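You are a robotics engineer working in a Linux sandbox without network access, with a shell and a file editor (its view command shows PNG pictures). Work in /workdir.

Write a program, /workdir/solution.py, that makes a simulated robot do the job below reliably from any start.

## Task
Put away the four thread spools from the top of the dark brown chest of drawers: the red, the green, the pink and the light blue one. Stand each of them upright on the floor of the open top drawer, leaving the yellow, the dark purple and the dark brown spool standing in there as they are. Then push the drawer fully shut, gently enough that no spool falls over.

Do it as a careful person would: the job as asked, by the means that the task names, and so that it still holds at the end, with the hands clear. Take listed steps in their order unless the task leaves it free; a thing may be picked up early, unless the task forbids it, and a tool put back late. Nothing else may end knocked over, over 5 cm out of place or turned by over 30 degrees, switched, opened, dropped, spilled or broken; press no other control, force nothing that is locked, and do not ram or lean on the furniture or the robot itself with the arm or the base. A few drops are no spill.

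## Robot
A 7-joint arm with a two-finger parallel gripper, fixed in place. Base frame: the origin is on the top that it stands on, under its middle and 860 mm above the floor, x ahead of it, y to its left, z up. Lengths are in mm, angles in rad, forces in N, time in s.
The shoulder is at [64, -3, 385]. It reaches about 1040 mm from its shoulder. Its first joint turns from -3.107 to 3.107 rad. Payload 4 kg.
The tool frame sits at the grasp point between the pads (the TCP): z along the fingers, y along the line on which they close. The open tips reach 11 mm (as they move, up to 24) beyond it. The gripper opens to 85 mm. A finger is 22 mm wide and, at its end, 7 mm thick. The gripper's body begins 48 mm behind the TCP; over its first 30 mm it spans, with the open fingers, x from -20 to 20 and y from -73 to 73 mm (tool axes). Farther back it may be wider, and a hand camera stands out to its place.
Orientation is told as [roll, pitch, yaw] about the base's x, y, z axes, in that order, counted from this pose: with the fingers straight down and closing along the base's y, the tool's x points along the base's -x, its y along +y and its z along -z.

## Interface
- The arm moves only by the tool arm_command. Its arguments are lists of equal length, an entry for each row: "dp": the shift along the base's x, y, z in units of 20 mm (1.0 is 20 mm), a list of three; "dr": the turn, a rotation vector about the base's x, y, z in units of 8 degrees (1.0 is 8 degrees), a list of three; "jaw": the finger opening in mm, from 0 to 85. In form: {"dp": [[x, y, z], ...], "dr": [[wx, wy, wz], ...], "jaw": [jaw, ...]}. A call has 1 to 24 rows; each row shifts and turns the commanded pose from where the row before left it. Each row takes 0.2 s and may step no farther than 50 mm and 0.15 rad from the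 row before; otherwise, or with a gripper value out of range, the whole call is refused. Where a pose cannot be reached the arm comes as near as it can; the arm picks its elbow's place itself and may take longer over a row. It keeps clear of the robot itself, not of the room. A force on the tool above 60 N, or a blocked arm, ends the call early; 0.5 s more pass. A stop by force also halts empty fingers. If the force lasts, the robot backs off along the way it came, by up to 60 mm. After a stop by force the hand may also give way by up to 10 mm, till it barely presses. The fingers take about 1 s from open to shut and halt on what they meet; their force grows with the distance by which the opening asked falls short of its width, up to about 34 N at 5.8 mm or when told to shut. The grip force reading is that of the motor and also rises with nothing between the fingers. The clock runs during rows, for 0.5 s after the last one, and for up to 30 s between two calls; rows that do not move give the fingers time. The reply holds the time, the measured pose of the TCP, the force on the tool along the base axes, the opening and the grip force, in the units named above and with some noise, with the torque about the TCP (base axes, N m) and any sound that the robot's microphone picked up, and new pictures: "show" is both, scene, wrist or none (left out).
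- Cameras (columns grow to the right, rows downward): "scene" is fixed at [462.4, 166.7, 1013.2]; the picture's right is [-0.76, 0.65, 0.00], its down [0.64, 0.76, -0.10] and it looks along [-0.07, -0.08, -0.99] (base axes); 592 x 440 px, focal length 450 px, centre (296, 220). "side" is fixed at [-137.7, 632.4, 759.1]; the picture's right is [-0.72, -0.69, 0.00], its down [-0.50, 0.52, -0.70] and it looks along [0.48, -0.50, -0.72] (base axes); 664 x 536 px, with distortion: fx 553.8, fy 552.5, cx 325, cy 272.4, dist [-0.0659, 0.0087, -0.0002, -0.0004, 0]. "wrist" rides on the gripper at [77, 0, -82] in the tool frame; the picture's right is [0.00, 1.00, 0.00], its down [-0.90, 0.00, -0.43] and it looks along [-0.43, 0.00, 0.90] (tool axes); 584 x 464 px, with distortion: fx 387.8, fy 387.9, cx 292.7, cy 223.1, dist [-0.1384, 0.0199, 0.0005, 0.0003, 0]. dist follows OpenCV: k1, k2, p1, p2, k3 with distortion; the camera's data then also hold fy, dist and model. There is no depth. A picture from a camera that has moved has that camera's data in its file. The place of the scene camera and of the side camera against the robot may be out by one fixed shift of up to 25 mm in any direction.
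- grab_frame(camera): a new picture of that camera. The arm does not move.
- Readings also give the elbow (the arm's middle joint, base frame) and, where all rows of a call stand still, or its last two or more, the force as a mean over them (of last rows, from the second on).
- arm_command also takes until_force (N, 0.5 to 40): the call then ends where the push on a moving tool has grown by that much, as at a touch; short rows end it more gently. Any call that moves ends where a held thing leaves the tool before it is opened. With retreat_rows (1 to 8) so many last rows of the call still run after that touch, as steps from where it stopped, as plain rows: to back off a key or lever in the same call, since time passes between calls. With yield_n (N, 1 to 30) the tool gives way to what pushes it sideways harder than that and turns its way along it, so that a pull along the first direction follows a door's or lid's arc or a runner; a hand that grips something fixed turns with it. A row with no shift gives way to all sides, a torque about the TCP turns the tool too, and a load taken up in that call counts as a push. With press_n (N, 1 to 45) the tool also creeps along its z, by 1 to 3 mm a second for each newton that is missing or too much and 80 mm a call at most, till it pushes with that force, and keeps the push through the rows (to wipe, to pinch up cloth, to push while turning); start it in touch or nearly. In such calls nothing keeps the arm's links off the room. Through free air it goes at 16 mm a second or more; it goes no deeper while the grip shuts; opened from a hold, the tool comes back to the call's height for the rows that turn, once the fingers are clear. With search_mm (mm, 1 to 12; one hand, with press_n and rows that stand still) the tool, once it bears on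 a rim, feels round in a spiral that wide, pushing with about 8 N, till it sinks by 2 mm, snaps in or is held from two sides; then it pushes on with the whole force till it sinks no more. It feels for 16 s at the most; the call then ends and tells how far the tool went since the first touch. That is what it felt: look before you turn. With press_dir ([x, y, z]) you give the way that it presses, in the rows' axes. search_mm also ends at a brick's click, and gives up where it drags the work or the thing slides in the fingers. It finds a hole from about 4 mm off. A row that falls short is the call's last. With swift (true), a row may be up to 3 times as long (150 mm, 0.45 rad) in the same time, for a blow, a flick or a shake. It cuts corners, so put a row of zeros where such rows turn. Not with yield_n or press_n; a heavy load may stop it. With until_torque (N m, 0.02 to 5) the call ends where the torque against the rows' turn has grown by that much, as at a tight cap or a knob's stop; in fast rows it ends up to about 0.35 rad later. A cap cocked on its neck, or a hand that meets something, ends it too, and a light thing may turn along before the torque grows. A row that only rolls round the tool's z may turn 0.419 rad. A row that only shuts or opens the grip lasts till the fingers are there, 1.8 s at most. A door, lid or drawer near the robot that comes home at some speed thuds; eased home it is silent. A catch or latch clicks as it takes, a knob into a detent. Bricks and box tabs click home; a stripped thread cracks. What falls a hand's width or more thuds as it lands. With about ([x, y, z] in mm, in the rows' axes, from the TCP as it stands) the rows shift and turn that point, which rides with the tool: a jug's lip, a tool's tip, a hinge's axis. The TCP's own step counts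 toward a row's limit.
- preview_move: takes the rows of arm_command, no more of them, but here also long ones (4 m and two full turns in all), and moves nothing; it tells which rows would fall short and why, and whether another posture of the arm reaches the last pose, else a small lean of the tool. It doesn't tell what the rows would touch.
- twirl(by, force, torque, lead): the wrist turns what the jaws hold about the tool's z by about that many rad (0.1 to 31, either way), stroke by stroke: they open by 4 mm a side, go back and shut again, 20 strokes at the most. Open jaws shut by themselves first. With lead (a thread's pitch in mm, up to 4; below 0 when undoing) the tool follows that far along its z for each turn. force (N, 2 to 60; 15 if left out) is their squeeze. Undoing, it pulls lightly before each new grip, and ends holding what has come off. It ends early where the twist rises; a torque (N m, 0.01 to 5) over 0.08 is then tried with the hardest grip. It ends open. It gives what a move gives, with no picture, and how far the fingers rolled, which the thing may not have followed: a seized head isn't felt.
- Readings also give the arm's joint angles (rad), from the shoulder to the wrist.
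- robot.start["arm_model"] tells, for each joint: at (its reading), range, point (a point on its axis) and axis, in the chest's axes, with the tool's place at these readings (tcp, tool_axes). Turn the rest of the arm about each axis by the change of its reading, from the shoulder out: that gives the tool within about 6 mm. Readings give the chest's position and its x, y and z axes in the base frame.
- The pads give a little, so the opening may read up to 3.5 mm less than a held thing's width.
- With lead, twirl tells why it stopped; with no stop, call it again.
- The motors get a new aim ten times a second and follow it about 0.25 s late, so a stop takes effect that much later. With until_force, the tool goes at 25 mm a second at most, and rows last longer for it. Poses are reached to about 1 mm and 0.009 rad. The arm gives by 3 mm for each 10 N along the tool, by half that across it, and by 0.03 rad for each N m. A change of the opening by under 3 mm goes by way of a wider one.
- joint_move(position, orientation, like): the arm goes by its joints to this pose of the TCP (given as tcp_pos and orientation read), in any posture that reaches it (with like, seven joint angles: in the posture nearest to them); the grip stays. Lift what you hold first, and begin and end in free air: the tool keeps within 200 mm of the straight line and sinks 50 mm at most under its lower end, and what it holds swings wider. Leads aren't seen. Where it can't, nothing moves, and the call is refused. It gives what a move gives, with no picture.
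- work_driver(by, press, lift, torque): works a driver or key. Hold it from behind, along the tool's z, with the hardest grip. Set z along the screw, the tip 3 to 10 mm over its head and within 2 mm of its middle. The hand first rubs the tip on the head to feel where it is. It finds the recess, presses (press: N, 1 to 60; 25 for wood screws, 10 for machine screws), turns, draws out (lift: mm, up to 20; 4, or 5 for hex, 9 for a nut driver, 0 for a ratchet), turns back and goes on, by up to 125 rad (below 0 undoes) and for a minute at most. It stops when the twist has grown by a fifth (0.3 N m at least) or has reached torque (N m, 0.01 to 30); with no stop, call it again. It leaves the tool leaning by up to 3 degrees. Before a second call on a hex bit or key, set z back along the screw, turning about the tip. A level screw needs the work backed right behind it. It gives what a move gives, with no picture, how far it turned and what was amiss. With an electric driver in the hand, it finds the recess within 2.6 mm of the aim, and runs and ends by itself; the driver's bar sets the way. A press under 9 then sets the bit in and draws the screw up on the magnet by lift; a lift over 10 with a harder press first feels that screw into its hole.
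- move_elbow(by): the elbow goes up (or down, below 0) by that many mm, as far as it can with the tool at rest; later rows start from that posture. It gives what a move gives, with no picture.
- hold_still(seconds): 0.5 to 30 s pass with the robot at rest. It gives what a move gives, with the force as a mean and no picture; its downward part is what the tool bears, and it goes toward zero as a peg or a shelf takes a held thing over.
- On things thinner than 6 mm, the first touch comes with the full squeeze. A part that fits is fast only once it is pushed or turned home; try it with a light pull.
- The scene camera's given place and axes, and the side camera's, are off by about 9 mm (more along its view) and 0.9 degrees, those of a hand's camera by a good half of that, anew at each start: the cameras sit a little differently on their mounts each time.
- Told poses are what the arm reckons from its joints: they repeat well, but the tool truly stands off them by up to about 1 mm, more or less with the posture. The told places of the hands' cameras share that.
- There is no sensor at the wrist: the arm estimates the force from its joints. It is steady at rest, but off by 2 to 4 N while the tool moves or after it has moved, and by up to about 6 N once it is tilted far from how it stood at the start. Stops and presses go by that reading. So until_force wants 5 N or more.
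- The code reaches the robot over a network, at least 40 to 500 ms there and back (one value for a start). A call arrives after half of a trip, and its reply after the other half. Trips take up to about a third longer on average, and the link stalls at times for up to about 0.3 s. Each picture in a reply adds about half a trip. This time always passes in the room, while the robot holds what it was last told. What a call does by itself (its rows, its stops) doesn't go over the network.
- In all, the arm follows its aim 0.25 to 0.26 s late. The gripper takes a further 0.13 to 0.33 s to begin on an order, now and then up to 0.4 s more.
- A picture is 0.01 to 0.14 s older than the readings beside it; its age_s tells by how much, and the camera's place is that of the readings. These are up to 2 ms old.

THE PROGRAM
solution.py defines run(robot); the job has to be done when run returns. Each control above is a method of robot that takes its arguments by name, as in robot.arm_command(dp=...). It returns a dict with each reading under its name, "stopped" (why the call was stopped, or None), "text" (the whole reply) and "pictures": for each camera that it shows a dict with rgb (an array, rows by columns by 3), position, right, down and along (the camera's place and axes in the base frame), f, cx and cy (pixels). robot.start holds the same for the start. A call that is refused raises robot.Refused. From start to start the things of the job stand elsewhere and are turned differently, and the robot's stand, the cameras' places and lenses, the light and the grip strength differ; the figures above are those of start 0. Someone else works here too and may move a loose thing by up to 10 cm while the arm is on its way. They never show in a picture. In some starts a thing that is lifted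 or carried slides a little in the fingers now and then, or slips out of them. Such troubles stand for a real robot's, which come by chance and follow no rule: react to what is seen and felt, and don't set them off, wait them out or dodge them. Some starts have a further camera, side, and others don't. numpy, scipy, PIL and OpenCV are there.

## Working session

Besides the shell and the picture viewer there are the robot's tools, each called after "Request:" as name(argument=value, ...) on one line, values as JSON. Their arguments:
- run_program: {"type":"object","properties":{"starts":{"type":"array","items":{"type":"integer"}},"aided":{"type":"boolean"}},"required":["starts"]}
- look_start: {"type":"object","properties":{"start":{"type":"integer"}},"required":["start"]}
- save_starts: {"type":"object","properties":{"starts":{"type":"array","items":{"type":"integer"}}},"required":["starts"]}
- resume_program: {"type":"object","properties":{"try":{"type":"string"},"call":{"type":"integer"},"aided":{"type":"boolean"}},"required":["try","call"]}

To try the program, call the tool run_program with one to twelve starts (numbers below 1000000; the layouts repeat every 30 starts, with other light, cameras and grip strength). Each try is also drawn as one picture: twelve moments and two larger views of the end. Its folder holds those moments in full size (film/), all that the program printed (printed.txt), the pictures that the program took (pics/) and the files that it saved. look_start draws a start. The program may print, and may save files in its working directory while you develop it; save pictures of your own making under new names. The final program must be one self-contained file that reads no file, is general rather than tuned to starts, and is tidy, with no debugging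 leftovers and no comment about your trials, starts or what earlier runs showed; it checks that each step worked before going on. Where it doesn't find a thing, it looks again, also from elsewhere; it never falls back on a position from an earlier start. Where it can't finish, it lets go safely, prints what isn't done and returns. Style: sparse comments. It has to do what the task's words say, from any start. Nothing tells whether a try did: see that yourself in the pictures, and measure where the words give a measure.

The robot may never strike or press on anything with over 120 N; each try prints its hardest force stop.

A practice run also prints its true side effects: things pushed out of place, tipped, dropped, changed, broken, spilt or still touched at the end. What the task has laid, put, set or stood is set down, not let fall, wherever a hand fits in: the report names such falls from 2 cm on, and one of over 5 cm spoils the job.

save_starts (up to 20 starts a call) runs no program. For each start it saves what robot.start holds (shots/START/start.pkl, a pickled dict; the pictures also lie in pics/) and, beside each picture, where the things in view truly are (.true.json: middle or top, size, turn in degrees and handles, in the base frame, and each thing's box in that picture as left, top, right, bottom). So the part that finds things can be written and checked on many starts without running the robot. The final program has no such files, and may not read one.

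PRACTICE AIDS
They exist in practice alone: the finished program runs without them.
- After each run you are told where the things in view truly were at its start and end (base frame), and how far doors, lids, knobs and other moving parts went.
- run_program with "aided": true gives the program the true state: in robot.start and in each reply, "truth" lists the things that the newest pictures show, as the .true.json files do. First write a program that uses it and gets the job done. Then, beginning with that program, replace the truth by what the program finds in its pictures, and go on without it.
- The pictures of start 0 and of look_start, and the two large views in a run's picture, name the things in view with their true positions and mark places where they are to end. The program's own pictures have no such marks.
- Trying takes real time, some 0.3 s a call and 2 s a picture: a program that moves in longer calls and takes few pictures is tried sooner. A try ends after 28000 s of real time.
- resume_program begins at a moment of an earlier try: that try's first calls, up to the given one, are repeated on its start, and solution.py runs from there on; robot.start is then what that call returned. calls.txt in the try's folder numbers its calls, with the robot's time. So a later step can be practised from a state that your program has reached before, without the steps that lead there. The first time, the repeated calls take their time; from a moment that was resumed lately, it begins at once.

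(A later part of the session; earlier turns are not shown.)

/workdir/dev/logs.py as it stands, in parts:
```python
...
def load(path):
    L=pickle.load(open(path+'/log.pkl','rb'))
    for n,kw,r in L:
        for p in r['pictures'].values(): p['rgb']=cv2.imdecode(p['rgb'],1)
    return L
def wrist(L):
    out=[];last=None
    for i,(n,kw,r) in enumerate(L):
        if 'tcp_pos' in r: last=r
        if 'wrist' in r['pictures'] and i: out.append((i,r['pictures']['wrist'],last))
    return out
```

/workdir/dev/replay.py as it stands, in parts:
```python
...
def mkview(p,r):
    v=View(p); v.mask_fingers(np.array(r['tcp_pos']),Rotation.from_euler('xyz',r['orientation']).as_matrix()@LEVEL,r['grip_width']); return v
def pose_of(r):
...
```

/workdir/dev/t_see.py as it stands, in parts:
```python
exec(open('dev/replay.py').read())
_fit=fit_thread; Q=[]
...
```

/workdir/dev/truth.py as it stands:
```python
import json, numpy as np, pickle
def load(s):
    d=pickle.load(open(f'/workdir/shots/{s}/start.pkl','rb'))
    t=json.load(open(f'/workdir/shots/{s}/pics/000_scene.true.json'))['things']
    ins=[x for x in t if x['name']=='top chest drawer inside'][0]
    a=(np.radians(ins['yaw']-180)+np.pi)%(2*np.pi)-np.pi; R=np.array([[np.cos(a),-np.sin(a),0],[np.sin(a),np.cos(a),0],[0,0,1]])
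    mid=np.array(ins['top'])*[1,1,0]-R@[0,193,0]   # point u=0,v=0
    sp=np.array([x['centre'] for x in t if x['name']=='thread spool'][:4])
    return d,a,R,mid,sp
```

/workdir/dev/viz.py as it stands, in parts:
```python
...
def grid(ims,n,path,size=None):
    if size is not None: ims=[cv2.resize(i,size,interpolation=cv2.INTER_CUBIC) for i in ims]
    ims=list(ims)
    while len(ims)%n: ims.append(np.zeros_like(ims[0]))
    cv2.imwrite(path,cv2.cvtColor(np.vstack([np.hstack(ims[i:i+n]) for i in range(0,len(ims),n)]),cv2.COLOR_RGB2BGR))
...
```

View /tmp/g.png

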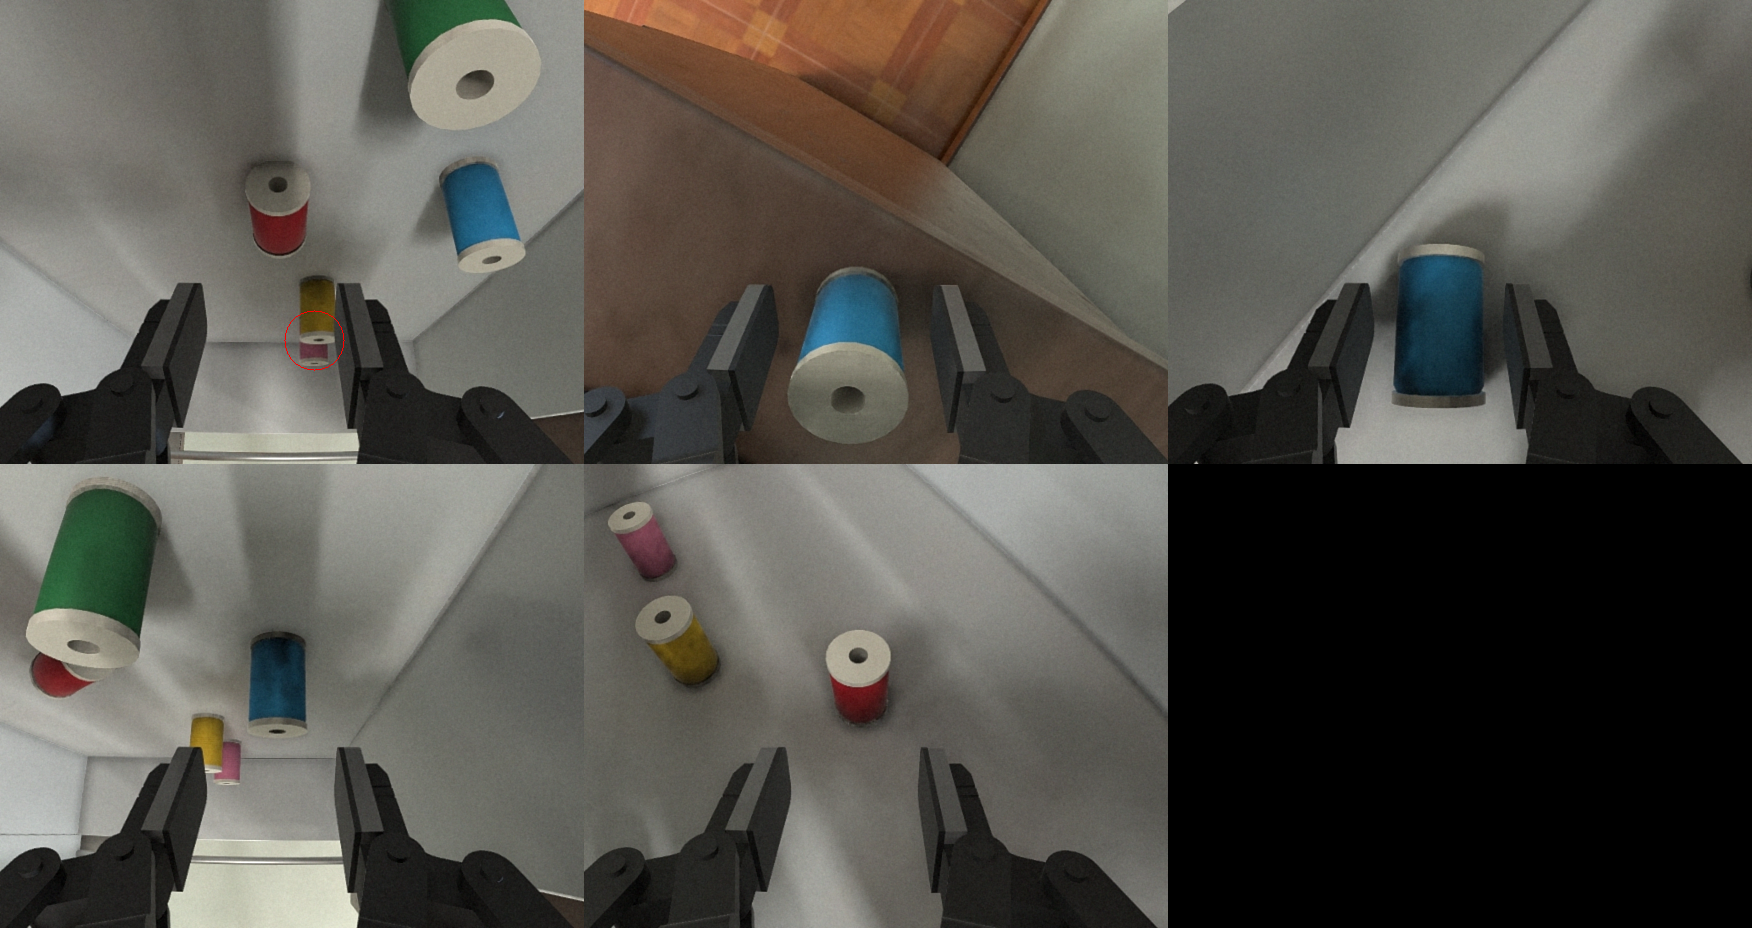

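```bash
cd /workdir && cat > /tmp/a.py <<'E'
exec(open('dev/replay.py').read())
L=logs.load('runs/009_start17'); W=logs.wrist(L); ims=[]
print([(i,r['grip_width']) for i,p,r in W if i>130])
for i,p,r in W:
    if i in (138,157,161,162,174,189,193,205,209,210,22,43):
        c=p['rgb'][225:455,200:370].astype(np.float32); c=np.clip(c*200/np.percentile(c,97),0,255).astype(np.uint8); c=cv2.resize(c,None,fx=2.2,fy=2.2,interpolation=cv2.INTER_CUBIC); cv2.putText(c,str(i),(5,25),0,0.8,(255,255,0),2); ims.append(c)
viz.grid(ims,5,'/tmp/g.png')
E
python3 /tmp/a.py | cut -c1-1500
```

```text
[(131, 49.6), (134, 49.6), (138, 49.6), (146, 50.1), (149, 85.1), (151, 85.1), (153, 42.3), (157, 42.3), (162, 26.0), (167, 42.0), (170, 58.0), (174, 58.0), (178, 45.1), (183, 58.5), (185, 40.3), (189, 40.3), (193, 26.0), (198, 39.5), (201, 42.0), (205, 42.0), (210, 25.5), (215, 42.0), (219, 85.1), (221, 85.1)]
```

View /tmp/g.png

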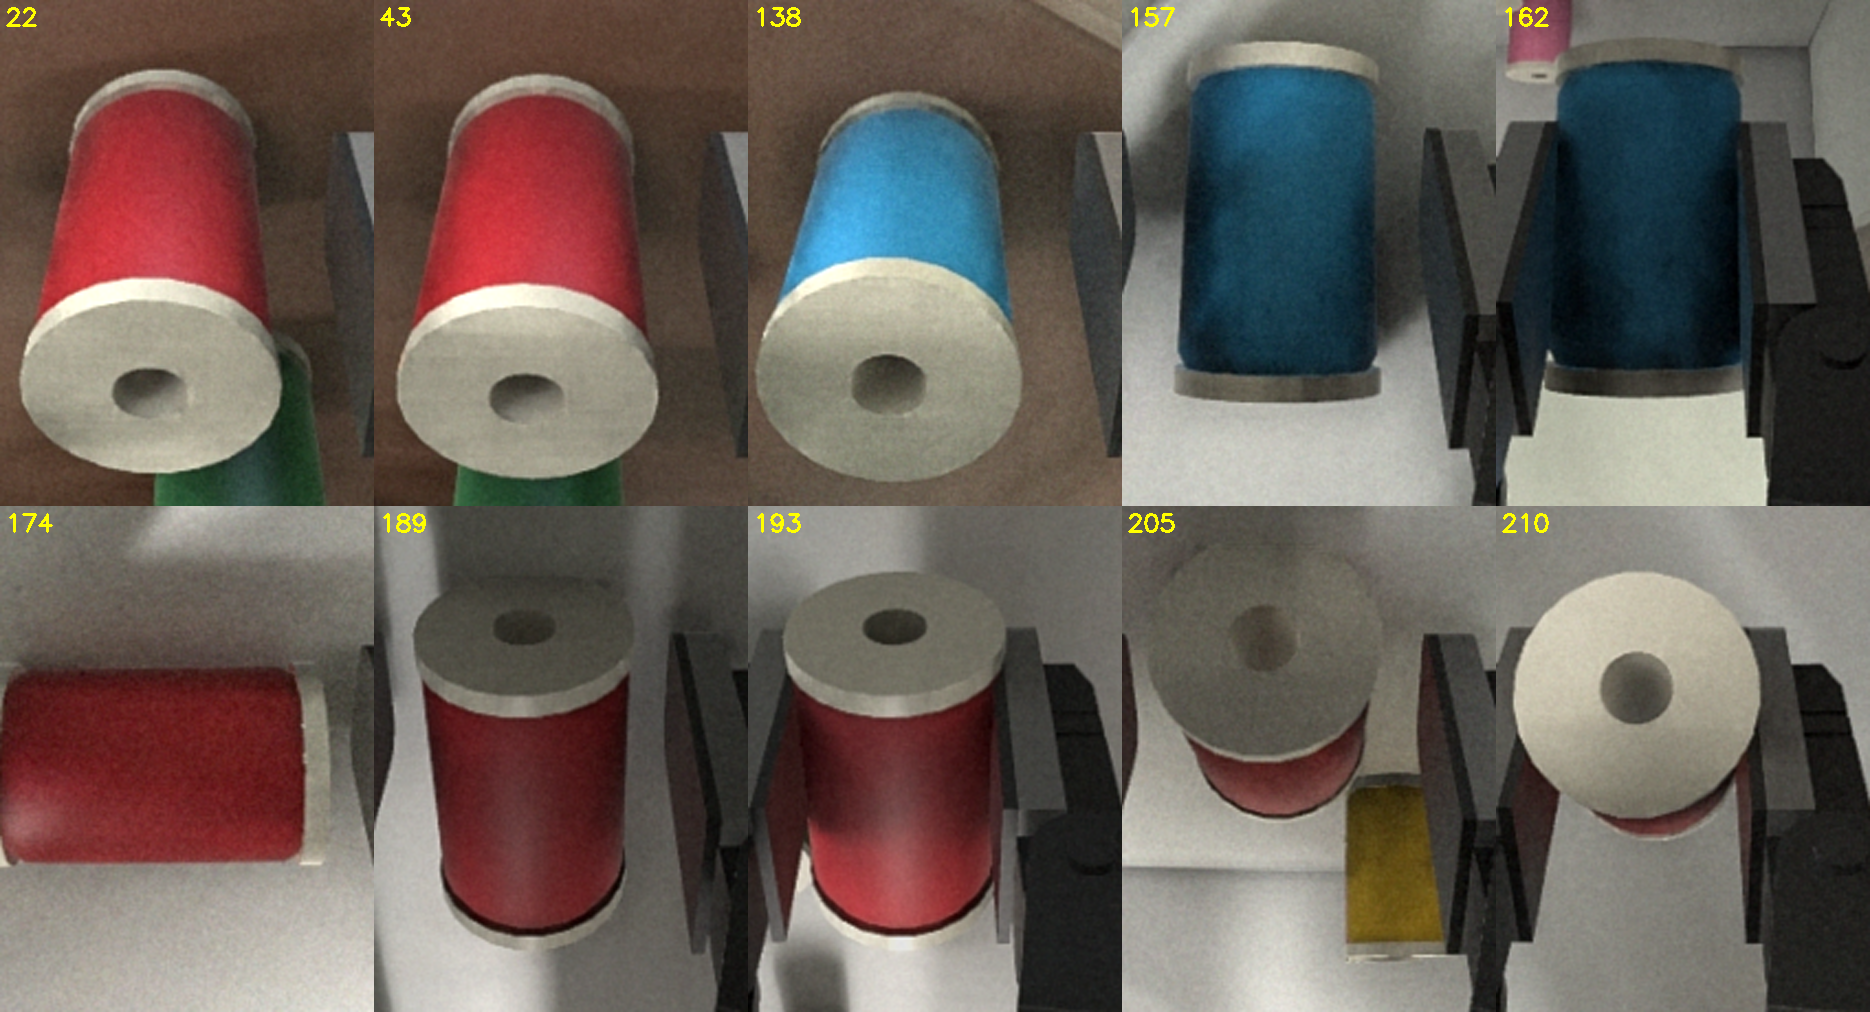

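```bash
cd /workdir && cat dev/build.sh && wc -l dev/parts/*.py && cat dev/parts/a_head.py dev/parts/b_view.py dev/parts/d_room.py
```

```text
cd /workdir
if [ -n "$1" ]; then cat dev/parts/*.py "$@" > solution.py; else cat dev/parts/*.py | grep -v '^ *debug(' > solution.py; fi
python3 -m py_compile solution.py
  137 dev/parts/a_head.py
  133 dev/parts/b_view.py
  108 dev/parts/d_room.py
  144 dev/parts/e_arm.py
  255 dev/parts/f_see.py
  184 dev/parts/g_plan.py
  317 dev/parts/h_job.py
 1278 total
"""Put the four thread spools away in the open top drawer and push it shut.

Lengths are in mm and angles in rad, in the robot's base frame unless they are
called local. A hand pose is (x, y, z, heading, tilt): the fingers always close
along a level line, the heading is the side on which the hand camera stands out,
and a positive tilt leans the hand to that side.
"""
from collections import Counter, namedtuple

import cv2
import numpy as np
from scipy.optimize import least_squares
from scipy.spatial.transform import Rotation

TO_PUT_AWAY = ("red", "green", "pink", "light blue")
TO_LEAVE = ("yellow", "dark purple", "dark brown")
# A thread's hue is the direction of its (log R/G, log B/G) from that of grey things.
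HUES = {"red": 0.12, "pink": 0.44, "dark purple": 1.13, "light blue": 2.76, "green": -2.66,
        "yellow": -1.42, "dark brown": -0.55}
GREY = np.float32([0.04, -0.07])
RADIUS, HEIGHT, BORE = 14.0, 45.0, 3.8
THREAD_RADIUS, THREAD_END = 12.8, 19.5

# The chest's local frame lies at the middle of its top's front edge, y pointing out.
HALF_LENGTH, DEPTH, SLAB = 475.0, 450.0, 22.0
FLOOR, WALL_TOP, HALF_INSIDE = -217.0, -100.0, 418.0
FRONT_TOP, FRONT_THICK, FRONT_SHUT = -27.0, 18.0, -12.0

UP = np.array([0.0, 0.0, 1.0])
LEVEL = np.diag([-1.0, 1.0, -1.0])


class Trouble(Exception):
    """A step that could not be done."""


def wrap(angle):
    return (angle + np.pi) % (2 * np.pi) - np.pi


def spin(angle):
    return Rotation.from_euler("z", angle).as_matrix()


def unit(vectors):
    return vectors / (np.linalg.norm(vectors, axis=-1, keepdims=True) + 1e-9)


def lattice(*axes):
    return np.stack(np.meshgrid(*axes, indexing="ij"), -1).reshape(-1, len(axes)).astype(float)


def level(angles):
    return np.stack([np.cos(angles), np.sin(angles), 0 * angles], -1)


def ring(count):
    return level(np.linspace(0, 2 * np.pi, count, endpoint=False))


def soft(value, low, high):
    return np.clip((value - low) / (high - low), 0, 1).astype(np.float32)


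def tool_axes(pose):
    ch, sh = np.cos(pose[..., 3]), np.sin(pose[..., 3])
    ct, st = np.cos(pose[..., 4]), np.sin(pose[..., 4])
    return np.stack([np.stack([ch * ct, sh * ct, -st], -1), np.stack([sh, -ch, 0 * sh], -1),
                     np.stack([-ch * st, -sh * st, -ct], -1)], -1)


def backed_off(pose, distance):
    moved = np.array(pose, float)
    moved[..., :3] -= distance * tool_axes(moved)[..., 2]
    return moved


def raised(pose, by):
    return pose + np.array([0, 0, by, 0, 0])


def finger_tip(jaw):
    """How far the finger tips reach beyond the TCP."""
    return 24.0 - 13.0 * (jaw / 85.0) ** 2.6


def finger_depth(jaw, tilt):
    """How far the lowest corner of a finger lies under the TCP."""
    return finger_tip(jaw) * np.cos(tilt) + 11 * np.abs(np.sin(tilt))


class Frame:
    """A place and a turn about the vertical."""

    def __init__(self, x, y, yaw):
        self.origin, self.yaw, self.turn = np.array([x, y, 0.0]), yaw, spin(yaw)

    def world(self, points):
        return np.asarray(points, float) @ self.turn.T + self.origin

    def local(self, points):
        return (np.asarray(points, float) - self.origin) @ self.turn

    def pose(self, u, v, z, heading, tilt):
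        return np.r_[self.world([u, v, z]), self.yaw + heading, tilt]


class Spool:
    """A spool's place and colour; evidence is the number of pixels that told the colour."""

    def __init__(self, centre, axis=UP, colour=None, evidence=0):
        self.centre, self.axis = np.array(centre, float), np.array(axis, float)
        self.colour, self.evidence = colour, evidence

    @property
    def upright(self):
        return abs(self.axis[2]) > 0.7

    @property
    def inside(self):
        return self.centre[2] < 0

    def in_hand(self, pose):
        axes = tool_axes(pose)
        return Spool((self.centre - pose[:3]) @ axes, self.axis @ axes, self.colour, self.evidence)

    def carried_to(self, pose):
        axes = tool_axes(pose)
        return Spool(pose[:3] + axes @ self.centre, axes @ self.axis, self.colour, self.evidence)

    def rims(self, margin=0.0):
        first = unit(np.cross(self.axis, [0.6, 0.7, 0.4]))
        spokes = ring(16)[:, :2] @ [first, np.cross(self.axis, first)]
        return np.vstack([self.centre + (RADIUS + margin) * spokes + end * self.axis
                          for end in (-HEIGHT / 2 - margin, HEIGHT / 2 + margin)])


class View:
    """A picture with its camera."""

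    def __init__(self, picture):
        self.rgb = picture["rgb"]
        self.lens = np.array([[picture["f"], 0, picture["cx"]],
                              [0, picture.get("fy", picture["f"]), picture["cy"]], [0, 0, 1]])
        self.dist = np.array(picture.get("dist", np.zeros(5)), float)
        axes = np.array([picture["right"], picture["down"], picture["along"]], float).T
        self.told = np.array(picture["position"], float), Rotation.from_matrix(axes).as_matrix()
        self.eye, self.axes = self.told
        self.free = np.ones(self.rgb.shape[:2], np.float32)
        self.balance(np.zeros(3))

    def correct(self, mount):
        eye, axes = self.told
        self.eye = eye + axes @ mount[:3]
        self.axes = axes @ Rotation.from_rotvec(mount[3:]).as_matrix()

    def balance(self, cast):
        self.log = np.log(cv2.GaussianBlur(self.rgb.astype(np.float32), (0, 0), 0.7) + 6)
        self.log -= np.float32(cast)
        self.light = self.log.mean(2)
        self.warmth = self.log[..., 0] - self.log[..., 2]
        self.chroma = self.log[..., ::2] - self.log[..., 1:2] - GREY
        self.threads = {}

    def thread(self, colour):
        """How much each pixel looks like thread of a colour, from 0 to 1."""
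        if not self.threads:
            hue = np.arctan2(self.chroma[..., 1], self.chroma[..., 0])
            strength = np.hypot(self.chroma[..., 0], self.chroma[..., 1])
            off_wood = np.minimum(np.abs(wrap(hue - HUES["dark brown"])), np.pi / 2)
            vivid = soft(strength * np.sin(off_wood), 0.14, 0.24)
            for name, own in HUES.items():
                shade = soft(strength, 0.1, 0.16) * (1 - vivid) if name == "dark brown" else vivid
                self.threads[name] = shade * soft(np.abs(wrap(hue - own)), 0.6, 0.45)
        return self.threads[colour]

    def neutral(self):
        """Log colour of the brighter, least warm parts of the picture."""
        bright = (self.light > np.median(self.light)) & (self.rgb.max(2) < 250)
        cool = self.warmth <= np.percentile(self.warmth[bright], 35)
        return np.median(self.log[bright & cool], 0)

    def mask_fingers(self, tcp, axes, jaw):
        rows, cols = self.free.shape
        rays = self.rays(lattice(np.arange(0, rows, 4), np.arange(0, cols, 4))[:, ::-1]) @ axes
        eye = (self.eye - tcp) @ axes
        hidden = np.zeros(len(rays), bool)
        for side in (14, -14):
            hit = eye + rays * ((side - eye[0]) / np.minimum(rays[:, :1], -1e-6))
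            reach = np.where(hit[:, 2] > finger_tip(jaw) - 32, 22, 60)
            across = np.abs(hit[:, 1]) - jaw / 2
            hidden |= (hit[:, 2] < finger_tip(jaw) + 5) & (across > -2) & (across < reach)
            hidden |= hit[:, 2] < -44
        small = (~hidden).reshape((rows + 3) // 4, -1).astype(np.float32)
        self.free = cv2.resize(small, (cols, rows), interpolation=cv2.INTER_NEAREST)

    def without(self, spools, margin):
        """The mask of usable pixels, less those that these spools take up."""
        free = self.free.copy()
        for spool in spools:
            outline = cv2.convexHull(self.project(spool.rims(margin)).astype(np.int32))
            cv2.fillConvexPoly(free, outline, 0)
        return free

    def project(self, points):
        d = (points - self.eye) @ self.axes
        depth = np.maximum(d[..., 2], 1e-3)
        x, y = d[..., 0] / depth, d[..., 1] / depth
        k1, k2, p1, p2, k3 = self.dist
        r = np.minimum(x * x + y * y, 2)
        gain = 1 + r * (k1 + r * (k2 + r * k3))
        x, y = (x * gain + 2 * p1 * x * y + p2 * (r + 2 * x * x),
                y * gain + 2 * p2 * x * y + p1 * (r + 2 * y * y))
        return np.stack([x, y], -1) * self.lens.diagonal()[:2] + self.lens[:2, 2]

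    def rays(self, pixels):
        flat = cv2.undistortPointsIter(np.array(pixels, float).reshape(-1, 1, 2), self.lens,
                                       self.dist, None, None, (3, 20, 1e-6)).reshape(-1, 2)
        return np.c_[flat, np.ones(len(flat))] @ self.axes.T

    def sample(self, image, points):
        """The image's values where the points appear; 0 outside the picture."""
        pixels = np.clip(self.project(points), -9, 9999).reshape(-1, 2).astype(np.float32)
        padded = np.resize(pixels, (len(pixels) // 512 + 1, 512, 2))
        values = cv2.remap(image, padded, None, cv2.INTER_LINEAR)
        values = values.reshape((-1,) + image.shape[2:])[:len(pixels)]
        return values.reshape(points.shape[:-1] + image.shape[2:])

    def sees(self, points):
        return self.sample(self.free, points) > 0.99


def locate_chest(views):
    """Rough frame of the chest from its colours, and how well they match (up to 1)."""
    cell = 10.0
    span = np.arange(-1200, 1201, cell)
    ground = lattice(span, span, [0]).reshape(len(span), len(span), 3)
    maps, seen = 0, 0
    for view in views:
        neutral = view.neutral()
        warmth = view.warmth - (neutral[0] - neutral[2])
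        wood = soft(warmth, 0.12, 0.25) * soft(warmth, 0.72, 0.58) * soft(
            neutral.mean() - view.light, 0.25, 0.5)
        grey = soft(warmth, 0.25, 0.15) * soft(neutral.mean() - view.light, 0.9, 0.6)
        kinds = np.dstack([wood, grey, soft(warmth, 0.58, 0.72)]) * view.free[..., None]
        maps = maps + view.sample(kinds, ground)
        seen = seen + view.sample(view.free, ground)
    maps = maps / np.maximum(seen, 1)[..., None]

    u, v = np.meshgrid(np.arange(-560, 561, cell), np.arange(-520, 521, cell), indexing="ij")
    top = (np.abs(u) < HALF_LENGTH) & (v < 0) & (v > -DEPTH)
    inside = (np.abs(u) < 360) & (v > 0) & (v < 150)
    beyond = (v > 360) | ((np.abs(u) > HALF_LENGTH) & (v > -100))
    pattern = np.dstack([np.where(top, 1.0, np.where(v < 150, -1.5, 0)), 1.0 * inside - 0.5 * top,
                         0.5 * beyond - 1.0 * top - 1.0 * inside]).astype(np.float32)
    # The robot stands on the top, which bounds where the chest's origin can lie.
    us, vs = np.arange(-HALF_LENGTH, HALF_LENGTH + 1, cell), np.arange(0, DEPTH + 1, cell)
    area = lattice(np.arange(us[0] + u.min(), us[-1] + u.max() + 1, cell),
                   np.arange(vs[0] + v.min(), vs[-1] + v.max() + 1, cell), [0])
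    best = (-np.inf, None)
    for yaw in np.radians(np.arange(-180, 180, 1.5)):
        at = ((area @ spin(yaw).T)[:, 1::-1] - span[0]) / cell
        at = at.reshape(len(us) + u.shape[0] - 1, -1, 2).astype(np.float32)
        match = cv2.matchTemplate(cv2.remap(maps, at, None, cv2.INTER_LINEAR), pattern, cv2.TM_CCORR)
        i, j = np.unravel_index(match.argmax(), match.shape)
        if match[i, j] > best[0]:
            best = match[i, j], Frame(*(spin(yaw) @ [us[i], vs[j], 0])[:2], yaw)
    return best[1], best[0] / (top.sum() + inside.sum())


def corner_distance(*gaps):
    """Signed distance to a solid, from the signed gaps to its square sides."""
    outside = np.sqrt(sum(np.maximum(gap, 0) ** 2 for gap in gaps))
    return outside + np.minimum(np.maximum.reduce(gaps), 0)


def box_distance(xyz, *spans):
    return corner_distance(*(np.maximum(a - c, c - b) for c, (a, b) in zip(xyz, spans)))


def components(points):
    return np.ascontiguousarray(np.moveaxis(points, -1, 0), np.float32)


def hand_spheres(jaw):
    """The hand as rows of (x, y, z, radius) in the tool frame."""
    tip, half = finger_tip(jaw), jaw / 2
    pads = [(x, s * (half + 6.5), tip - back, 7.5)
            for x in (-5, 5) for s in (-1, 1) for back in (6, 19, 32)]
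    links = [(x, s * y, z, 13.5) for x in (-7, 7) for s in (-1, 1)
             for y, z in ((half + 16, tip - 42), (half / 2 + 37, tip / 2 - 59), (55, -76))]
    palm = [(0, y, z, 23) for y in (-24, 0, 24) for z in (-68, -92)]
    body = [(0, 0, z, 42) for z in (-122, -145, -170, -200, -230)] + [(0, 0, -270, 50), (0, 0, -310, 60)]
    extras = [(85, 0, -96, 26), (52, 0, -118, 18), (-42, 0, -93, 20), (-42, 0, -110, 20),
              (66, -33, -152, 19), (66, 0, -152, 19), (66, 33, -152, 19)]
    return np.array(pads + links + palm + body + extras, float)


class Room:
    """What stands around the hand."""

    def __init__(self, chest, out, kettle=None):
        self.chest, self.out, self.kettle, self.spools = chest, out, kettle, []

    def furniture_distance(self, points, lift=0.0):
        """With lift, the top and the drawer's floor count as that much lower."""
        u, v, z = components(self.chest.local(points))
        at, lifted = (np.abs(u), v, z), (np.abs(u), v, z + np.float32(lift))
        face = self.out + FRONT_SHUT
        back, front = face - 382, face - FRONT_THICK
        return np.minimum.reduce([
            box_distance((at[0], v, np.where(z > 0, lifted[2], z)),
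                         (-1e3, HALF_LENGTH), (-DEPTH, 0), (-SLAB, 0)),
            box_distance(lifted, (-1e3, 440), (back, front), (-900, FLOOR)),
            box_distance(at, (-1e3, 452), (front, face), (-250, FRONT_TOP)),
            box_distance(at, (-1e3, 440), (front - 10, front), (-250, WALL_TOP)),
            box_distance(at, (HALF_INSIDE, 440), (back, front), (-250, WALL_TOP)),
            box_distance(at, (-1e3, 452), (-DEPTH, back), (-900, -SLAB)),
            box_distance(at, (430, 452), (-DEPTH, -30), (-900, -SLAB)),
            box_distance(at, (222, 258), (face, face + 30), (-155, -119))])

    def kettle_distance(self, points):
        if self.kettle is None:
            return np.full(points.shape[:-1], 1e3, np.float32)
        x, y, z = at = components(self.kettle.local(points))
        radial = np.hypot(x, y)
        switch = 0.5 * x - 0.866 * y, 0.866 * x + 0.5 * y, z
        return np.minimum.reduce([
            corner_distance(radial - 82 + 0.095 * z, z - 222, -z),
            corner_distance(radial - 90, z - 24, -z),
            box_distance(at, (-28, 2), (-15, 15), (200, 239)),
            box_distance(at, (60, 142), (-13, 13), (46, 208)),
            box_distance(at, (-90, -50), (-22, 22), (175, 214)),
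            box_distance(switch, (80, 132), (-16, 16), (28, 48))])

    def distance(self, points, lift=0.0, ignore=None):
        x, y, z = at = components(points)
        stand = [box_distance(at, (-90, 140), (-135, 220), (0, 102)),
                 corner_distance(np.hypot(x - 60, y) - 65, z - 450, -z),
                 corner_distance(np.hypot(x + 43, y - 168) - 32, -z)]
        u, v, _ = components(self.chest.local(points))
        wall_and_lamp = [v + DEPTH - 35, corner_distance(u + 150, v + 260)]
        gaps = stand + wall_and_lamp + [self.furniture_distance(points, lift), self.kettle_distance(points)]
        for spool in self.spools:
            if spool is not ignore:
                offset = at - np.float32(spool.centre).reshape((3,) + (1,) * x.ndim)
                along = np.tensordot(np.float32(spool.axis), offset, 1)
                radial = np.sqrt(np.maximum((offset ** 2).sum(0) - along ** 2, 0))
                gaps.append(corner_distance(radial - RADIUS, np.abs(along) - HEIGHT / 2))
        return np.minimum.reduce(gaps)

    def clearance(self, poses, jaw, held=None, ignore=None, landing=False):
        """Gap round the hand and its spool at each pose; to land, the fingers may near the ground."""
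        spheres = hand_spheres(jaw)
        if held is not None:
            spheres = np.vstack([np.r_[held.centre + s * held.axis, 17] for s in (-12, 0, 12)] + [spheres])
        lift = 28.0 * landing * (spheres[:, 3] < 18)
        points = poses[..., None, :3] + spheres[:, :3] @ np.swapaxes(tool_axes(poses), -1, -2)
        return (self.distance(points, lift, ignore) - spheres[:, 3]).min(-1)

    def bears(self, spool):
        """Whether a spool's place lies on the top or on the drawer's floor."""
        u, v, _ = self.chest.local(spool.centre)
        if spool.inside:
            return abs(u) < HALF_INSIDE and self.out - 394 < v < self.out - 44
        at = spool.centre[None]
        return (abs(u) < HALF_LENGTH + 6 and -DEPTH < v < 6 and (u > -170 or v > -280)
                and self.kettle_distance(at)[0] > 3)

    def in_sight(self, view, points):
        """Which points are in the picture and not behind furniture or the kettle."""
        steps = np.arange(10, 380, 12.0)[:, None]
        line = points[..., None, :] + unit(view.eye - points)[..., None, :] * steps
        gap = np.minimum(self.furniture_distance(line), self.kettle_distance(line))
        past = steps[:, 0] > np.linalg.norm(view.eye - points, axis=-1)[..., None]
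        return view.sees(points) & ((gap > 0) | past).all(-1)
```

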